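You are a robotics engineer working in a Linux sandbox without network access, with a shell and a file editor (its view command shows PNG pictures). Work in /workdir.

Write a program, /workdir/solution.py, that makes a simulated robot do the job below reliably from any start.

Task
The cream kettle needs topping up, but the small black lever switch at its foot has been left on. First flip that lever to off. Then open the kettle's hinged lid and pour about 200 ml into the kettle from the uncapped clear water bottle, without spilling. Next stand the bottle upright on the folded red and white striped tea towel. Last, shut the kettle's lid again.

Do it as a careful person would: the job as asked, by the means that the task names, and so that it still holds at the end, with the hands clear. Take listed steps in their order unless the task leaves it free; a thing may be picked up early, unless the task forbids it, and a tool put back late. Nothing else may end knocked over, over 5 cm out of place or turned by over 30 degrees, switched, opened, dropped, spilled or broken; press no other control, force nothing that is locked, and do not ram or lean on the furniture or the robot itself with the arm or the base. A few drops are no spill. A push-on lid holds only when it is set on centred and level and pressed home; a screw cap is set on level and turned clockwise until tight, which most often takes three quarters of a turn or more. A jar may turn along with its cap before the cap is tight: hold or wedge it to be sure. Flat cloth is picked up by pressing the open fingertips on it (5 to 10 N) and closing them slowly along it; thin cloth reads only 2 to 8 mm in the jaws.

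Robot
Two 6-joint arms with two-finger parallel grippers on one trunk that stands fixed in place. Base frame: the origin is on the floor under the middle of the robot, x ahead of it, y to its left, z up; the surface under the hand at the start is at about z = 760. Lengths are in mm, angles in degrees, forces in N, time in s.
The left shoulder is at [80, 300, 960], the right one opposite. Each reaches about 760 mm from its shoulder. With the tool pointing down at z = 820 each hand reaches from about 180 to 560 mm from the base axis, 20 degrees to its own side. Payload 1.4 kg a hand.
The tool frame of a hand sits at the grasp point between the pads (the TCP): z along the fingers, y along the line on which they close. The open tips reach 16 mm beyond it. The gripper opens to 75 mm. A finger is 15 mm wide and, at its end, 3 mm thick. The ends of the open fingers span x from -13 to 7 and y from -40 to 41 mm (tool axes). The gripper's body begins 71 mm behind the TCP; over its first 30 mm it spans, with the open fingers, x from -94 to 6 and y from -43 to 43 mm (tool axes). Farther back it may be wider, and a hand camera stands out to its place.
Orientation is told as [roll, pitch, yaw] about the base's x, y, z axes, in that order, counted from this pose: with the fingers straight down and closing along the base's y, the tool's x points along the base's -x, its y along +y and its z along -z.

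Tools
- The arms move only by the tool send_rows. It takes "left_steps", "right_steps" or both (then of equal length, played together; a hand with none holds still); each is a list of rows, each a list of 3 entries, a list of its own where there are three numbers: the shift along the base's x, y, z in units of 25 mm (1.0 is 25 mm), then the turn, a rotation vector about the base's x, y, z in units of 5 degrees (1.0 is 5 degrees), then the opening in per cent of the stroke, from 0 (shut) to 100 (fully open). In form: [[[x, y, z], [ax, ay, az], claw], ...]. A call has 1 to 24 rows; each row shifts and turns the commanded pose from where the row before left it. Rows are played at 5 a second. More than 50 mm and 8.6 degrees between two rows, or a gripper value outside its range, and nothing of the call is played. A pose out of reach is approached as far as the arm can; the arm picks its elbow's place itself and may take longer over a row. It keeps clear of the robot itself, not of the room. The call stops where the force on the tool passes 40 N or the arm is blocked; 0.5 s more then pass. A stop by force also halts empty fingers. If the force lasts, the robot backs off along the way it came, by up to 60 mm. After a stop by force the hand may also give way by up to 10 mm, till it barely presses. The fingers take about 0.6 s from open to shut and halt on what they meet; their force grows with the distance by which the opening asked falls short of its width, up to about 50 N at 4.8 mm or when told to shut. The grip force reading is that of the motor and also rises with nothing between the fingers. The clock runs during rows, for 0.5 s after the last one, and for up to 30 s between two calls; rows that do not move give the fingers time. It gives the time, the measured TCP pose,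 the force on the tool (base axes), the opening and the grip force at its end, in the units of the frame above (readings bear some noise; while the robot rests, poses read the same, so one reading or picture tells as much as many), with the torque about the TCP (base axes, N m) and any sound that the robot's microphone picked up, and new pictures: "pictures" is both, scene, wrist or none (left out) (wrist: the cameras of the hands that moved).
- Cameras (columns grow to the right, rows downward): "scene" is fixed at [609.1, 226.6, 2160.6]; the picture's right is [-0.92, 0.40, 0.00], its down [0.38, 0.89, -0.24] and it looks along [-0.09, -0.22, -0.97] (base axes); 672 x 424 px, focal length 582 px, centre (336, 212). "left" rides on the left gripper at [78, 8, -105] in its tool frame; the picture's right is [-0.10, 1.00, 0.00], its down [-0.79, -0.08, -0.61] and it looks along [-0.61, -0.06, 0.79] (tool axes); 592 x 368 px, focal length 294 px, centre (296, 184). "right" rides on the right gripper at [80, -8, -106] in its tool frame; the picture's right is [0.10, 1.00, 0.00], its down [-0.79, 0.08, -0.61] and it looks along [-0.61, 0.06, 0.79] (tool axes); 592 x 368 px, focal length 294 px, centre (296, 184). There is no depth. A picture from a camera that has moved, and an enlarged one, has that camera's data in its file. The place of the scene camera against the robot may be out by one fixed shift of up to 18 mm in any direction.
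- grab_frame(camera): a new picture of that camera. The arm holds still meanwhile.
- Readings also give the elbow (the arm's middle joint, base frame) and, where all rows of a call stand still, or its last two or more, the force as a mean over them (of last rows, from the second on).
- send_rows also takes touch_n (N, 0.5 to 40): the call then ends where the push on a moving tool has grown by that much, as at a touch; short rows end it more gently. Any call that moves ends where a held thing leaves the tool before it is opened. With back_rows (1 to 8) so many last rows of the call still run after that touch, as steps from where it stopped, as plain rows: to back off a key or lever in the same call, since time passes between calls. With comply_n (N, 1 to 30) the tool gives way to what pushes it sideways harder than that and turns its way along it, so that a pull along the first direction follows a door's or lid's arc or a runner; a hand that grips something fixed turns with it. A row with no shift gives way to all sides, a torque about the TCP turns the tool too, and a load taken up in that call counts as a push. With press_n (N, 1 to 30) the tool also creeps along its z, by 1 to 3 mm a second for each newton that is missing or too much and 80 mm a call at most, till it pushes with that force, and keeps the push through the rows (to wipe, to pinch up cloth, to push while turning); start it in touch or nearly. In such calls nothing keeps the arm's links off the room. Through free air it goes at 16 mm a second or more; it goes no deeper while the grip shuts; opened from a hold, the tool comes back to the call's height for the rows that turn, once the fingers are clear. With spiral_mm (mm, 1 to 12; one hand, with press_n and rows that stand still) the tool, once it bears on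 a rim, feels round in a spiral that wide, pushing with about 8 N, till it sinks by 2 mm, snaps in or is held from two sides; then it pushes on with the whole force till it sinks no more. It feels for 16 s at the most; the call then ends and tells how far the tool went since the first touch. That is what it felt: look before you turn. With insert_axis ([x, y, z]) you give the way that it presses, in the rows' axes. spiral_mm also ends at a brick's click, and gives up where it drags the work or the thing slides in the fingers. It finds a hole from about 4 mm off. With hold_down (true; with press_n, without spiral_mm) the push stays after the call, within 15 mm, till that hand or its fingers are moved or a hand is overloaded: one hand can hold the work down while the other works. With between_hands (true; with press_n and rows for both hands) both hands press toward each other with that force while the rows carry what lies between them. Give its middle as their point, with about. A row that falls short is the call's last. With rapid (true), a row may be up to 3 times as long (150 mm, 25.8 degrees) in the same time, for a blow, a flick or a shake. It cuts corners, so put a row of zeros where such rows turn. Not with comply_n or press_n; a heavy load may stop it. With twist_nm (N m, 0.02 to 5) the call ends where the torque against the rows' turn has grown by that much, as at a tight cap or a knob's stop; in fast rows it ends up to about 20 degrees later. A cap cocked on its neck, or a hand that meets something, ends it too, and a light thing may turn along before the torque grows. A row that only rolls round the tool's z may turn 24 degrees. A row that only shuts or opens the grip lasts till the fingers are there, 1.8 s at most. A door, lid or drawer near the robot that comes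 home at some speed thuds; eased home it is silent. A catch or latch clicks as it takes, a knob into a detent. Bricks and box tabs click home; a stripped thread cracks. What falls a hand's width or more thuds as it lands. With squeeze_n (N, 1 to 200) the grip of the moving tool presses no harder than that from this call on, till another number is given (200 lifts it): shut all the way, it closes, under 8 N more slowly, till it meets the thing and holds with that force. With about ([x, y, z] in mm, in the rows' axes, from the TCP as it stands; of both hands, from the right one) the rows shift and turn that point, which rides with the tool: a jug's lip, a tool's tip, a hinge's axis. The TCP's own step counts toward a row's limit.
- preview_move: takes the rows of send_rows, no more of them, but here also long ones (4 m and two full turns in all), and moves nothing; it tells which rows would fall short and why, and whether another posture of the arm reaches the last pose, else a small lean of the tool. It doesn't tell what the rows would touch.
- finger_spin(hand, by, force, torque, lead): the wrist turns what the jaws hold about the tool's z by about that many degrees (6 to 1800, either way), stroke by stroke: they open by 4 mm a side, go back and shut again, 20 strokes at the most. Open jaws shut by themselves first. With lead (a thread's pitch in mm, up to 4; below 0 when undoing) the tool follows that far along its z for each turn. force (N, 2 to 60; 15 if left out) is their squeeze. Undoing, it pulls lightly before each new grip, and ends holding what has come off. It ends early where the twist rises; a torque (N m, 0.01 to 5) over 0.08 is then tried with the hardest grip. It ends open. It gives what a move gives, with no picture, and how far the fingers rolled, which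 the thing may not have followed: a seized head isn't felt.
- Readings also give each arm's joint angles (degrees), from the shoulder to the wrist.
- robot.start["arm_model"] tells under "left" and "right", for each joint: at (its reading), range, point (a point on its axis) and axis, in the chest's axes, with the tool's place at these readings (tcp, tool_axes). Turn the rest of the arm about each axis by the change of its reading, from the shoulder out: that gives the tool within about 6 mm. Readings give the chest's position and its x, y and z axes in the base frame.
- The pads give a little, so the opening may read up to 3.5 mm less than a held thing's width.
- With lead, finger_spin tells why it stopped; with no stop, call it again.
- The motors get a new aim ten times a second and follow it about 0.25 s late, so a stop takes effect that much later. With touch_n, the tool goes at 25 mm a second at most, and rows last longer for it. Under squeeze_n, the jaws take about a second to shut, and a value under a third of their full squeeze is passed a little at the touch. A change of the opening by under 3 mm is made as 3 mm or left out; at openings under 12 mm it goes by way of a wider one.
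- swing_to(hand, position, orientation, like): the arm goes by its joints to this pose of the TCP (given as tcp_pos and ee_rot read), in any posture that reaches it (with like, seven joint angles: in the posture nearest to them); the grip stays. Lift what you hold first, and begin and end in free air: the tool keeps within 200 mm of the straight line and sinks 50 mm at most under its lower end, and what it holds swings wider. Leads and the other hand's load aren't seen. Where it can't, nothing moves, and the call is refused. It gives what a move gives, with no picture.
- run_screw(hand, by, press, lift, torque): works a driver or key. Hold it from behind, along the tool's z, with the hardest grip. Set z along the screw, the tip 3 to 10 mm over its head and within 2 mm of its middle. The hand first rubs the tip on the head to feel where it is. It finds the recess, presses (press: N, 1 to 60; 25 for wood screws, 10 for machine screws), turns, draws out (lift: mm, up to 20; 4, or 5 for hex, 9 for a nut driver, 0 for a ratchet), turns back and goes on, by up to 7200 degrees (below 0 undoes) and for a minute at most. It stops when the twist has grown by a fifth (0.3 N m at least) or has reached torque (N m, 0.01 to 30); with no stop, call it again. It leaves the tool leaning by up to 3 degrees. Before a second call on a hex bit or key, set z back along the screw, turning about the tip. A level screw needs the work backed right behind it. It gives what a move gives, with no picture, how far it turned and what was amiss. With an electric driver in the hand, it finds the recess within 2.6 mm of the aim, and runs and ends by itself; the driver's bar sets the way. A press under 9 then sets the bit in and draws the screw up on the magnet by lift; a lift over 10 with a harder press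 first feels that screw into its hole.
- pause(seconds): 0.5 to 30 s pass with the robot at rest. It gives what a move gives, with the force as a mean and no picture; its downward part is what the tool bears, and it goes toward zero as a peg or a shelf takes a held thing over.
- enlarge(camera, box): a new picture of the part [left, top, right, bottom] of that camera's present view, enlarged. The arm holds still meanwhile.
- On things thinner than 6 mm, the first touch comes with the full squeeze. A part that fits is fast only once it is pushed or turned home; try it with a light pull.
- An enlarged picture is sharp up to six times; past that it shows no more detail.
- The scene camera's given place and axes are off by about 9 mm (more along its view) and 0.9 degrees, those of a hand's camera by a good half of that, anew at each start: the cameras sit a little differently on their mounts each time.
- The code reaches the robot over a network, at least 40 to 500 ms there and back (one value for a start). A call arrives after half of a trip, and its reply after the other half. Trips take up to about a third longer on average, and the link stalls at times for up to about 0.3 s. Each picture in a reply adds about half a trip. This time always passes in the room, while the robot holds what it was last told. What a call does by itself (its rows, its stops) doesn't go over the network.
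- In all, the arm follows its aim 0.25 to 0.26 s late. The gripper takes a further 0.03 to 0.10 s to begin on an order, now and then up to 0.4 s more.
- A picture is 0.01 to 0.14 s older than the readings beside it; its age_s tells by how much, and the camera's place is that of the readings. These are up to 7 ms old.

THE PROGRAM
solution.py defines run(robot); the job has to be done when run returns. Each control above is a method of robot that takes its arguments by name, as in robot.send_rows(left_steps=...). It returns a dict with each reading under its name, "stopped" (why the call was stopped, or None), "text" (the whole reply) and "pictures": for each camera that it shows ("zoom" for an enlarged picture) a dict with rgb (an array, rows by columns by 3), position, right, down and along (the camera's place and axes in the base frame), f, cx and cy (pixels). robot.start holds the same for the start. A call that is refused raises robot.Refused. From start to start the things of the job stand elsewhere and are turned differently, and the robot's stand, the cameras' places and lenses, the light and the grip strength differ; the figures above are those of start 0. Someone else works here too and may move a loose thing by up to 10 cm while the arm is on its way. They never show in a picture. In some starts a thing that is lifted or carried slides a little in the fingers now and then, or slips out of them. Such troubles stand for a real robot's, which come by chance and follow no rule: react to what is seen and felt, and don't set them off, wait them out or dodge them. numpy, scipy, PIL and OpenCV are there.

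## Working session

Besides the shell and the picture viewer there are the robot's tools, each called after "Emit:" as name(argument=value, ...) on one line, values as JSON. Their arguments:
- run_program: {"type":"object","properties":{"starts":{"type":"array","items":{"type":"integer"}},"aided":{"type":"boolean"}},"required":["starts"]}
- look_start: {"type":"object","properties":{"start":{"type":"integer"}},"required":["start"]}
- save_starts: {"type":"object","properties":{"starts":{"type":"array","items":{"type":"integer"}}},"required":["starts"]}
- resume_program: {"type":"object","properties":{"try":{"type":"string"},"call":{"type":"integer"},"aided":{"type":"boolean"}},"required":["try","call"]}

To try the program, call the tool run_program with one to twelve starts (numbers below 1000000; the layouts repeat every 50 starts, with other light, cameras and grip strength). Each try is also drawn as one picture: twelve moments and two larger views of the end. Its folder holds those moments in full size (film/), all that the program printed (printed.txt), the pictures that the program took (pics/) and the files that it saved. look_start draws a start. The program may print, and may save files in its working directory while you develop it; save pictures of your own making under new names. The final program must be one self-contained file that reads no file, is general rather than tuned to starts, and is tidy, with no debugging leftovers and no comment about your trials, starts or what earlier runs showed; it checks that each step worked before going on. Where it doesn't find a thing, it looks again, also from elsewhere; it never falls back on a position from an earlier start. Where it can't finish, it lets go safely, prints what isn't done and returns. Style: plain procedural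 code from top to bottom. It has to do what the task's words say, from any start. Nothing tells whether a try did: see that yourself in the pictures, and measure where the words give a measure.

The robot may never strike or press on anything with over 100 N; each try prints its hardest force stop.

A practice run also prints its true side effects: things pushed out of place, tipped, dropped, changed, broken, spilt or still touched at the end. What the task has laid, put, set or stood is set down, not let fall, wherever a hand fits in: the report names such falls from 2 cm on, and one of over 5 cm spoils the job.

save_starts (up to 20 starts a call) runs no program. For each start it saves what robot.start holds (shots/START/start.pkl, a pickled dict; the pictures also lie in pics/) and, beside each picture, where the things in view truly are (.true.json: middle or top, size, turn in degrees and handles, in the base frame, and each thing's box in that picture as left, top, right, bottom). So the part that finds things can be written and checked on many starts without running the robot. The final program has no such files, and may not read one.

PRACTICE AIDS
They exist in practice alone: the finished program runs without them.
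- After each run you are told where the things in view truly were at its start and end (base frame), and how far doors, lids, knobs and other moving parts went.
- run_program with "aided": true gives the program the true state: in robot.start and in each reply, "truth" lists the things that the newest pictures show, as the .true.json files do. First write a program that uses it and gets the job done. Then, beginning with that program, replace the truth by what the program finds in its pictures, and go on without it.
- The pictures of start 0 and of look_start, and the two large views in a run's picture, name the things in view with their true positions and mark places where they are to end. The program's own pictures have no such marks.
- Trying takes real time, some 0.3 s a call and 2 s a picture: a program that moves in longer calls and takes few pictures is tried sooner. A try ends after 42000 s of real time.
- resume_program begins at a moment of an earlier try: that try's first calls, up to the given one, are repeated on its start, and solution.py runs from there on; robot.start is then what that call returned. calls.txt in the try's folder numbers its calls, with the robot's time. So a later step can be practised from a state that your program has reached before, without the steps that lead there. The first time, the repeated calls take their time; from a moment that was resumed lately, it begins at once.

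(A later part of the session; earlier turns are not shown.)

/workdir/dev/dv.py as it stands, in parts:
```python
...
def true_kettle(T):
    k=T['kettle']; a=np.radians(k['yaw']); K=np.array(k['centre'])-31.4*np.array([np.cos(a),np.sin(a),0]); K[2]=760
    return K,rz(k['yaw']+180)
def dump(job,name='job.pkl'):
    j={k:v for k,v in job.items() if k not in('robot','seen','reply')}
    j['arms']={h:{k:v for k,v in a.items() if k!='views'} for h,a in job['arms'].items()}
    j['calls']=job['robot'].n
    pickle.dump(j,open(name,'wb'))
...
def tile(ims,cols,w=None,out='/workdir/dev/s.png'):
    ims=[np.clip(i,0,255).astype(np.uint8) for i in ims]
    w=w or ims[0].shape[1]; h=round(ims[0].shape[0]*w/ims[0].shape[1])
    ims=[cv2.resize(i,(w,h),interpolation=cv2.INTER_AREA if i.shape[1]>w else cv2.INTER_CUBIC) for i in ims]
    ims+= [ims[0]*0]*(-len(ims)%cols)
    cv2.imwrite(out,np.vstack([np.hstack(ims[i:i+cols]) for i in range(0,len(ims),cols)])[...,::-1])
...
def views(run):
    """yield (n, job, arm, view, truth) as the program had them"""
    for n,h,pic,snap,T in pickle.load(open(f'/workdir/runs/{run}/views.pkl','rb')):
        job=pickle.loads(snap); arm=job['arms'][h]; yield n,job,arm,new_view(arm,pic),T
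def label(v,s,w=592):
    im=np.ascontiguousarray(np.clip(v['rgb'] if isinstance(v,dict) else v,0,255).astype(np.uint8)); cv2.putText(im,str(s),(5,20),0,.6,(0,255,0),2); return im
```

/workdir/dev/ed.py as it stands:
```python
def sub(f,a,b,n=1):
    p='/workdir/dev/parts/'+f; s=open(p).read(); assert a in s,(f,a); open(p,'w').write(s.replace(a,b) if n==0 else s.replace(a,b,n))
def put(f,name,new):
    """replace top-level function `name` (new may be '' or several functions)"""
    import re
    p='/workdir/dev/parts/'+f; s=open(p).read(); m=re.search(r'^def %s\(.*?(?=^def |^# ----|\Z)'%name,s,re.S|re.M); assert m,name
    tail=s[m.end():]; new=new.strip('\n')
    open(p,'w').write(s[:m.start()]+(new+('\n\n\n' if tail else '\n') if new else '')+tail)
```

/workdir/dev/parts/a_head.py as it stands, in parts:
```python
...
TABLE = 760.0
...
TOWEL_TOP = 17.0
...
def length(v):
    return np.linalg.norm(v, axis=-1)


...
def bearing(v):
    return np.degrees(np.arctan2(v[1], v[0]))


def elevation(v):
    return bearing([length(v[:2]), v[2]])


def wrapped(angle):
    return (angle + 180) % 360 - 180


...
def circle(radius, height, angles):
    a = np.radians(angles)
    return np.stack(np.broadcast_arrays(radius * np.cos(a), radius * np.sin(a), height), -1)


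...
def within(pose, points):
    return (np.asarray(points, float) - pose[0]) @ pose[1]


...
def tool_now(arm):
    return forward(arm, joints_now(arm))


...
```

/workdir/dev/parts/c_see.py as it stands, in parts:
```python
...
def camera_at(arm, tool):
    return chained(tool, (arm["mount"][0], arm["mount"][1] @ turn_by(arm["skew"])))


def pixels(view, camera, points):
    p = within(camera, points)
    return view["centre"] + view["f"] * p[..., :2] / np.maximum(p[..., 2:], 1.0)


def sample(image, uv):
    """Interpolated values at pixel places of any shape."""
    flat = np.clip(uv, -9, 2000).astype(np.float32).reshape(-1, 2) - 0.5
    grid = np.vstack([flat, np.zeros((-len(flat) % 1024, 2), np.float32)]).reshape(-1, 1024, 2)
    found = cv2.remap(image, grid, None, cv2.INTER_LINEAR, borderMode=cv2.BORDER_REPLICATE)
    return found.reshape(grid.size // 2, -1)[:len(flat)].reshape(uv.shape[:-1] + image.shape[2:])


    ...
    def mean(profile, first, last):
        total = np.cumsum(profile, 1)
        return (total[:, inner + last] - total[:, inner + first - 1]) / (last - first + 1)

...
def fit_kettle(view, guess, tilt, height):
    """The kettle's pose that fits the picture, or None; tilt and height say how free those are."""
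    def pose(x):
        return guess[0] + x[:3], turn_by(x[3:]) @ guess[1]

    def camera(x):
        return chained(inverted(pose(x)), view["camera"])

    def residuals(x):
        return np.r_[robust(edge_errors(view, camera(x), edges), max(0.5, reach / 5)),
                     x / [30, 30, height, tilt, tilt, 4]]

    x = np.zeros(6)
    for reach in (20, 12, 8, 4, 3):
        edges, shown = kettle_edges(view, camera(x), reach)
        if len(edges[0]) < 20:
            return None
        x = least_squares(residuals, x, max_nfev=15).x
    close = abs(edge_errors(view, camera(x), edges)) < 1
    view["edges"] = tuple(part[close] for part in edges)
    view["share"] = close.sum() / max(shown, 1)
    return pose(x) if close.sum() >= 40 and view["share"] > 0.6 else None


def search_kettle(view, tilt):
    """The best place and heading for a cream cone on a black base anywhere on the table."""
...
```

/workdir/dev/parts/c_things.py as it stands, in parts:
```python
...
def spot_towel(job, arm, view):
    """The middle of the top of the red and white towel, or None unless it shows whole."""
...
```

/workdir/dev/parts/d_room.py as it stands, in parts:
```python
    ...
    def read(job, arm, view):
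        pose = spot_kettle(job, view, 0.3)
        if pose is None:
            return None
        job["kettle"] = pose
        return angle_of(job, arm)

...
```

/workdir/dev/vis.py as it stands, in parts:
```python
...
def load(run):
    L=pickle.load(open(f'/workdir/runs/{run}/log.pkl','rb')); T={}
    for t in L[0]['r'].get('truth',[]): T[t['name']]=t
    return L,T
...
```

View /workdir/dev/s.png

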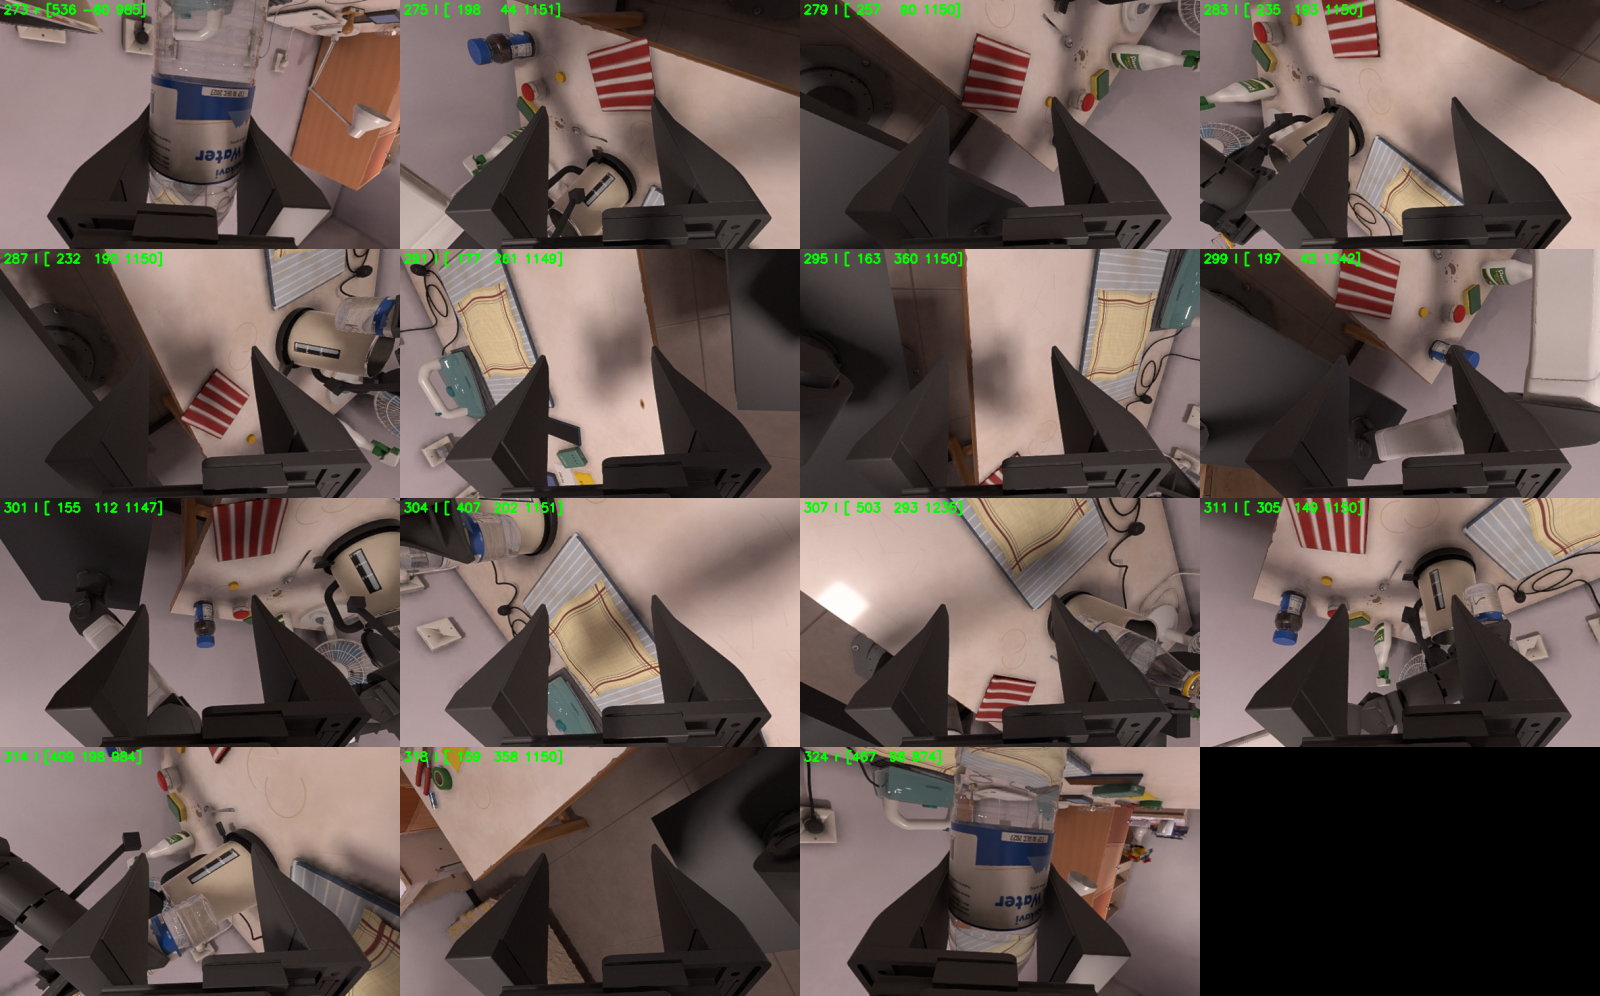

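```bash
cd /workdir/dev && export OMP_NUM_THREADS=1 && cat > t39.py <<'E'
from dv import *
import glob
ims=[]
for run in ['022_start1','023_start1','024_start12','024_start20','024_start26','024_start37','024_start43','024_start47']:
    k=0
    for n,job,arm,v,T in views(run):
        if 'folded tea towel' not in T or v['f']>330: continue
        c=np.array(T['folded tea towel']['centre'],float)
        g=c+np.stack(np.meshgrid(np.arange(-50,51,2.),np.arange(-50,51,2.),[9]),-1).reshape(-1,3)
        cor=c+circle(115,9,np.arange(0,360,20)); 
        if sample(v['free'],pixels(v,v['camera'],cor)).mean()<.95 or within(v['camera'],c)[2]<0: continue
        uv=pixels(v,v['camera'],g); r=sample(v['red'],uv); y=sample(v['yellow'],uv)
        s=spot_towel(job,arm,v); k+=1
        if k<7 or s is None: print(run,n,arm['hand'][0],'tint',arm['tint'].round(2).tolist(),'red',np.percentile(r,[10,30,50,70,90]).round(2).tolist(),'yel',np.percentile(y[r>np.median(r)],[10,50,90]).round(2).tolist(),None if s is None else (s-c)[:2])
E
python3 t39.py | head -70
```

```text
023_start1 264 l tint [0.05999999865889549, 0.0] red [0.04, 0.23, 0.63, 0.82, 0.9] yel [-0.02, 0.0, 0.02] [-9.5 -1. ]
024_start20 49 l tint [0.12999999523162842, 0.05000000074505806] red [0.04, 0.17, 0.48, 0.71, 0.78] yel [-0.01, -0.0, 0.01] None
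024_start20 279 l tint [0.12999999523162842, 0.05000000074505806] red [0.04, 0.24, 0.74, 0.95, 1.03] yel [-0.01, 0.01, 0.03] None
024_start26 281 l tint [0.11999999731779099, 0.05000000074505806] red [0.07, 0.27, 0.7, 0.92, 1.0] yel [-0.01, 0.01, 0.03] [ 7.2 -0.6]
024_start37 66 l tint [0.09000000357627869, 0.009999999776482582] red [0.03, 0.16, 0.47, 0.76, 0.84] yel [-0.01, -0.0, 0.0] None
024_start43 354 l tint [0.05000000074505806, -0.009999999776482582] red [0.05, 0.24, 0.65, 0.88, 0.99] yel [-0.02, -0.0, 0.01] [-1.9  0.5]
024_start47 202 l tint [0.07999999821186066, -0.0] red [0.04, 0.21, 0.58, 0.78, 0.84] yel [-0.01, -0.01, 0.0] [5.6 7.5]
024_start47 226 l tint [0.07999999821186066, -0.0] red [0.04, 0.21, 0.58, 0.78, 0.84] yel [-0.01, -0.01, 0.0] [5.1 7.8]
024_start47 249 l tint [0.07999999821186066, -0.0] red [0.07, 0.21, 0.49, 0.69, 0.77] yel [-0.02, -0.01, -0.0] [2.9 8.2]
```

```bash
cd /workdir/dev && export OMP_NUM_THREADS=1 && cat > t40.py <<'E'
from dv import *
ims=[]
for n,job,arm,v,T in views('024_start20'):
    if n not in (49,275,279,287,299,301): continue
    cell, corner = 3.0, np.array([60, -600])
    x, y = np.meshgrid(np.arange(230), np.arange(420))
    grid = np.dstack([corner + cell * np.dstack([x, y]), np.full(x.shape, TABLE + TOWEL_TOP / 2)])
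    uv = pixels(v, v["camera"], grid)
    red = (sample(v["red"], uv) > 0.65) & (sample(v["yellow"], uv) < 0.3) & (sample(v["free"], uv) > 0.5)
    im=sample(v['rgb'],uv).copy(); im[red]=(0,255,0); ims.append(label(im[50:280],n))
    red = cv2.medianBlur(red.astype(np.uint8), 3)
    count, labels = cv2.connectedComponents(cv2.dilate(red, np.ones((13, 13))))
    for l in range(1, count):
        cells = np.argwhere((labels == l) & (red > 0))[:, ::-1].astype(np.float32)
        middle, sides, _ = cv2.minAreaRect(cells); print(n,len(cells),np.array(sides)*3,corner+3*np.array(middle))
tile(ims,3,460)
E
python3 t40.py
```

```text
49 356 [57.7 64.4] [ 593.4 -549.3]
49 945 [119.2 152.8] [ 391.6 -149.9]
275 391 [61.5 67.9] [ 584.3 -510.8]
275 1188 [122.2 154.4] [ 386.8 -152.3]
279 395 [66. 63.] [ 580.5 -525. ]
279 1269 [123.3 157.4] [ 387.3 -155. ]
287 1152 [121.4 154.8] [ 386.5 -150.9]
299 355 [60. 60.] [ 576. -504.]
299 1217 [122.4 156.3] [ 388.4 -156.5]
301 349 [53.2 67.3] [ 593.  -529.4]
301 1229 [123.2 157.4] [ 389.4 -154. ]
```

View /workdir/dev/s.png

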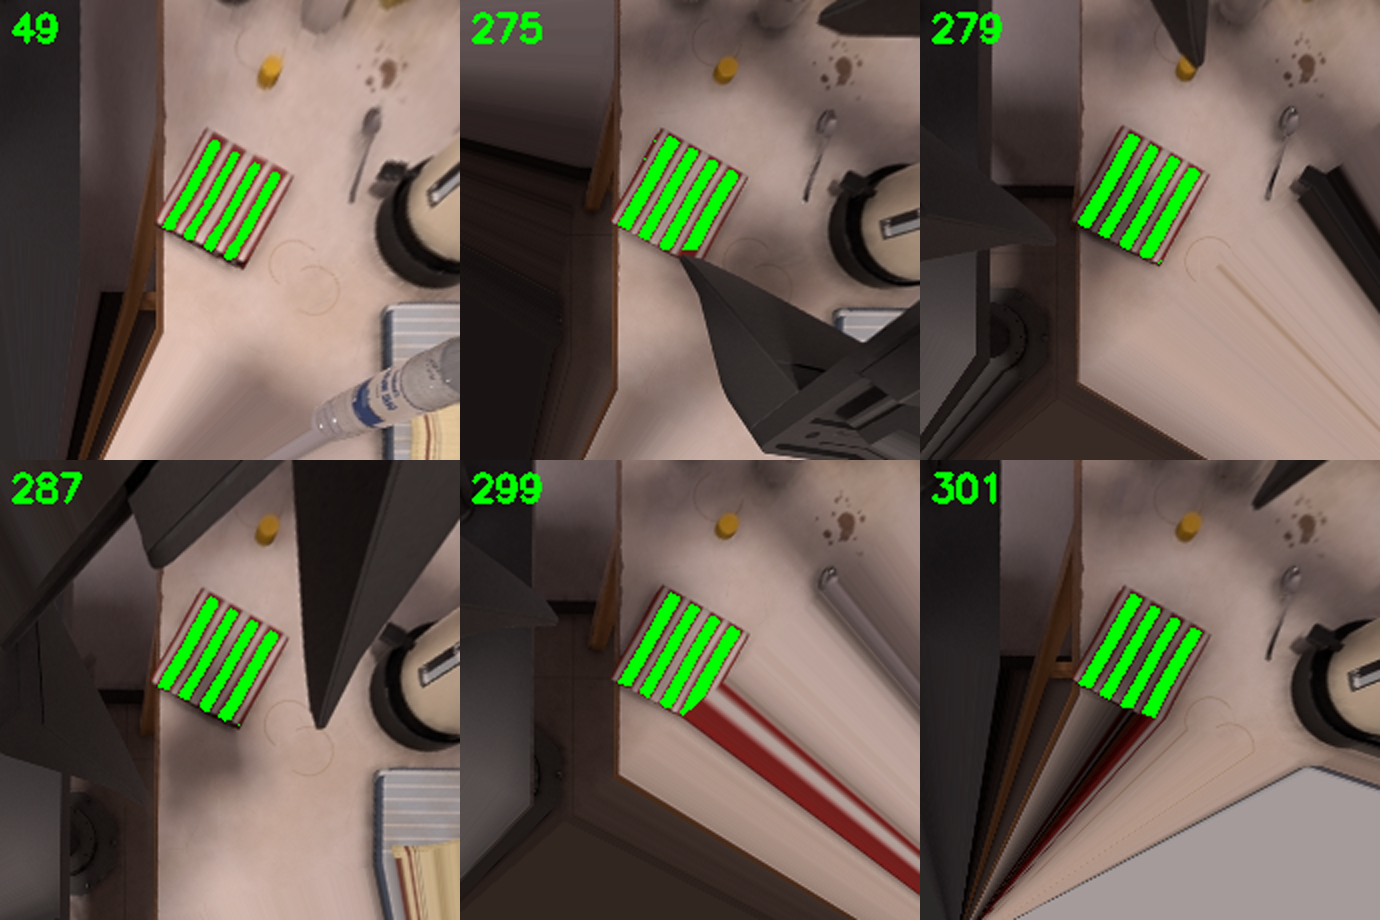

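```bash
cd /workdir/dev && export OMP_NUM_THREADS=1 && cat > t41.py <<'E'
from dv import *
import re
src=open('parts/c_see.py').read(); m=re.search(r'^def fit_kettle\(.*?(?=^def )',src,re.S|re.M).group(0).replace('close.sum() >= 40 and view["share"] > 0.6','True'); exec(m,globals())
rows=[]
for run in sys.argv[1].split(','):
    for n,job,arm,v,T in views(run):
        if v['f']>330 or 'kettle' not in T or arm['hold'] is not None: continue
        KT=true_kettle(T); cal=arm['kettle'] is not None and n>40
        u=pixels(v,v['camera'],KT[0]+[0,0,110]); inview=length(u-[296,120])<110 and within(v['camera'],KT[0])[2]>0
        d=2 if cal else 5
        for kind in ('track','search'):
            g=job['kettle'] if kind=='track' else search_kettle(v,d)
            if g is None: continue
            v['share']=0; p=fit_kettle(v,g,d,8*d)
            if p is None: rows.append((run,n,arm['hand'][0],kind,inview,cal,0,0,999,999)); continue
            # error in the camera frame, distance-normalised
            e=length((p[0]-KT[0])); h=abs(wrapped(bearing(p[1][:,0])-bearing(KT[1][:,0])))
            rows.append((run,n,arm['hand'][0],kind,inview,cal,v['share'],len(v['edges'][0]),e,h))
pickle.dump(rows,open(sys.argv[2],'wb'))
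E
(python3 t41.py 023_start1,024_start12,024_start20,024_start26 r1.pkl & python3 t41.py 024_start37,024_start43,024_start47 r2.pkl; wait) && python3 - <<'E'
import pickle,numpy as np
R=pickle.load(open('/workdir/dev/r1.pkl','rb'))+pickle.load(open('/workdir/dev/r2.pkl','rb'))
for kind in('track','search'):
  for lo,hi in((0,.01),(.01,.3),(.3,.4),(.4,.5),(.5,.6),(.6,.7),(.7,.8),(.8,1.1)):
    r=[x for x in R if x[3]==kind and lo<=x[6]<hi]
    good=[x for x in r if x[9]<8 and x[8]<(25 if x[5] else 60)]
    bad=[x for x in r if x not in good and x[7]>=30]
    print(kind,lo,hi,len(r),'inview',sum(x[4] for x in r),'good',len(good),'bad(n>=30)',[(x[0][9:],x[1],x[7],round(x[8]),round(x[9])) for x in bad][:7])
E
```

```text
Traceback (most recent call last):
  File "/workdir/dev/t41.py", line 14, in <module>
    v['share']=0; p=fit_kettle(v,g,d,8*d)
                    ~~~~~~~~~~^^^^^^^^^^^
  File "<string>", line 15, in fit_kettle
  File "/workdir/dev/parts/c_see.py", line 167, in kettle_edges
    cream, dark, colour = (sample(view[name], grid).mean(2) for name in ("cream", "dark", "rgb"))
    ^^^^^^^^^^^^^^^^^^^
  File "/workdir/dev/parts/c_see.py", line 167, in <genexpr>
    cream, dark, colour = (sample(view[name], grid).mean(2) for name in ("cream", "dark", "rgb"))
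                           ~~~~~~^^^^^^^^^^^^^^^^^^
  File "/workdir/dev/parts/c_see.py", line 17, in sample
    found = cv2.remap(image, grid, None, cv2.INTER_LINEAR, borderMode=cv2.BORDER_REPLICATE)
cv2.error: OpenCV(4.12.0) /io/opencv/modules/imgproc/src/imgwarp.cpp:1703: error: (-215:Assertion failed) !_map1.empty() in function 'remap'

Traceback (most recent call last):
  File "<stdin>", line 2, in <module>
FileNotFoundError: [Errno 2] No such file or directory: '/workdir/dev/r2.pkl'
```

```bash
cd /workdir/dev && export OMP_NUM_THREADS=1 && python3 - <<'E'
from ed import *
sub('c_see.py','np.zeros((-len(flat) % 1024, 2), np.float32)','np.zeros((1024 - len(flat) % 1024, 2), np.float32)')
E
cat > t42.py <<'E'
import pickle,numpy as np
R=pickle.load(open('/workdir/dev/r1.pkl','rb'))+pickle.load(open('/workdir/dev/r2.pkl','rb'))
for kind in('track','search'):
  for lo,hi in((0,.01),(.01,.3),(.3,.4),(.4,.5),(.5,.6),(.6,.7),(.7,.8),(.8,1.1)):
    r=[x for x in R if x[3]==kind and lo<=x[6]<hi]
    good=[x for x in r if x[9]<8 and x[8]<(25 if x[5] else 60)]
    bad=[x for x in r if x not in good and x[7]>=30]
    print(kind,lo,hi,len(r),'inview',sum(x[4] for x in r),'good',len(good),'bad(n>=30)',[(x[0][9:],x[1],x[7],round(x[8]),round(x[9])) for x in bad][:7])
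E
(python3 t41.py 023_start1,024_start12,024_start20,024_start26 r1.pkl & python3 t41.py 024_start37,024_start43,024_start47 r2.pkl; wait) && python3 t42.py
```

```text
track 0 0.01 62 inview 0 good 0 bad(n>=30) []
track 0.01 0.3 0 inview 0 good 0 bad(n>=30) []
track 0.3 0.4 3 inview 3 good 2 bad(n>=30) [('43', 39, 35, 42, 11)]
track 0.4 0.5 11 inview 11 good 10 bad(n>=30) [('43', 32, 53, 47, 13)]
track 0.5 0.6 37 inview 35 good 32 bad(n>=30) [('1', 96, 44, 38, 0), ('12', 41, 55, 15, 12), ('26', 85, 49, 37, 1), ('26', 281, 47, 50, 3), ('37', 37, 61, 18, 13)]
track 0.6 0.7 35 inview 24 good 32 bad(n>=30) [('12', 128, 69, 13, 9), ('20', 304, 60, 25, 3), ('43', 414, 44, 7, 38)]
track 0.7 0.8 84 inview 70 good 83 bad(n>=30) [('37', 115, 35, 26, 0)]
track 0.8 1.1 194 inview 141 good 193 bad(n>=30) []
search 0 0.01 47 inview 0 good 0 bad(n>=30) []
search 0.01 0.3 19 inview 4 good 0 bad(n>=30) [('1', 106, 46, 35, 97), ('1', 108, 44, 24, 95), ('1', 186, 39, 786, 136), ('1', 189, 35, 774, 137), ('20', 225, 34, 755, 70), ('43', 303, 30, 559, 41)]
search 0.3 0.4 12 inview 8 good 0 bad(n>=30) [('12', 110, 53, 29, 93), ('12', 115, 57, 8, 118), ('12', 125, 64, 49, 97), ('20', 144, 48, 39, 91), ('20', 228, 37, 735, 67), ('26', 106, 50, 27, 94), ('43', 109, 57, 23, 97)]
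search 0.4 0.5 9 inview 8 good 6 bad(n>=30) [('12', 313, 46, 36, 99), ('43', 32, 53, 47, 12), ('43', 354, 35, 17, 33)]
search 0.5 0.6 37 inview 31 good 27 bad(n>=30) [('1', 96, 45, 39, 2), ('1', 278, 58, 72, 99), ('12', 39, 63, 33, 10), ('12', 128, 64, 13, 12), ('12', 234, 57, 138, 155), ('12', 242, 57, 140, 152), ('26', 54, 57, 36, 132)]
search 0.6 0.7 33 inview 23 good 28 bad(n>=30) [('20', 304, 59, 27, 3), ('47', 114, 69, 12, 12)]
search 0.7 0.8 84 inview 69 good 76 bad(n>=30) [('1', 46, 33, 6, 176), ('1', 61, 41, 17, 24), ('12', 12, 69, 12, 169), ('12', 239, 84, 141, 56), ('20', 307, 33, 20, 146), ('37', 57, 47, 11, 15), ('47', 51, 58, 7, 68)]
search 0.8 1.1 191 inview 148 good 186 bad(n>=30) [('20', 62, 33, 10, 103), ('20', 206, 35, 133, 12)]
```

```bash
cd /workdir/dev && export OMP_NUM_THREADS=1 && cat > t43.py <<'E'
from dv import *
R=pickle.load(open('r1.pkl','rb'))+pickle.load(open('r2.pkl','rb'))
D={(x[0],x[1]):x for x in R if x[3]=='track' and x[4]}
out=[]
for run in sorted({x[0] for x in R}):
    for n,h,pic,snap,T in pickle.load(open(f'/workdir/runs/{run}/views.pkl','rb')):
        if (run,n) in D and pic['f']<330:
            job=pickle.loads(snap); arm=job['arms'][h]; eye=within(true_kettle(T),camera_at(arm,tool_now(arm))[0])-[0,0,110]
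            out.append((bearing(eye)%360,elevation(eye),length(eye),D[run,n][6],D[run,n][7],job['lid']))
o=np.array(out)
print('bearing x elevation: n, mean share, frac<.6')
for b in range(0,200,20):
    print(b,[ (lambda s:f"{len(s):3d} {s[:,3].mean():.2f} {(s[:,3]<.6).mean():.2f}" if len(s) else ' '*13)(o[(o[:,0]>=b)&(o[:,0]<b+20)&(o[:,1]>=e)&(o[:,1]<e+15)]) for e in (0,15,30,45,60)])
for d in range(200,800,100):
    s=o[(o[:,2]>=d)&(o[:,2]<d+100)]
    if len(s): print(d,len(s),s[:,3].mean().round(2),(s[:,3]<.6).mean().round(2))
E
python3 t43.py
```

```text
bearing x elevation: n, mean share, frac<.6
0 ['  1 0.47 1.00', '  1 0.69 0.00', '  1 0.46 1.00', '             ', '             ']
20 ['             ', ' 17 0.76 0.18', '  4 0.80 0.00', '  2 0.78 0.00', '  1 0.76 0.00']
40 ['  9 0.85 0.00', ' 34 0.84 0.00', '  5 0.85 0.00', '  1 0.86 0.00', '             ']
60 ['  7 0.89 0.00', ' 19 0.83 0.00', ' 13 0.82 0.00', '  3 0.73 0.33', '             ']
80 [' 15 0.87 0.00', ' 13 0.86 0.00', ' 19 0.81 0.00', '  2 0.67 0.50', '             ']
100 [' 24 0.89 0.00', ' 17 0.82 0.00', ' 13 0.78 0.00', '  6 0.70 0.00', '             ']
120 [' 10 0.58 0.60', ' 19 0.59 0.58', '  5 0.54 0.80', '  5 0.50 1.00', '             ']
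140 ['             ', '  7 0.55 0.71', '  4 0.56 1.00', '  5 0.51 1.00', '  1 0.53 1.00']
160 ['             ', '             ', '  1 0.53 1.00', '             ', '             ']
180 ['             ', '             ', '             ', '             ', '             ']
200 19 0.81 0.16
300 94 0.77 0.16
400 84 0.74 0.27
500 50 0.82 0.06
600 29 0.74 0.17
700 8 0.82 0.0
```

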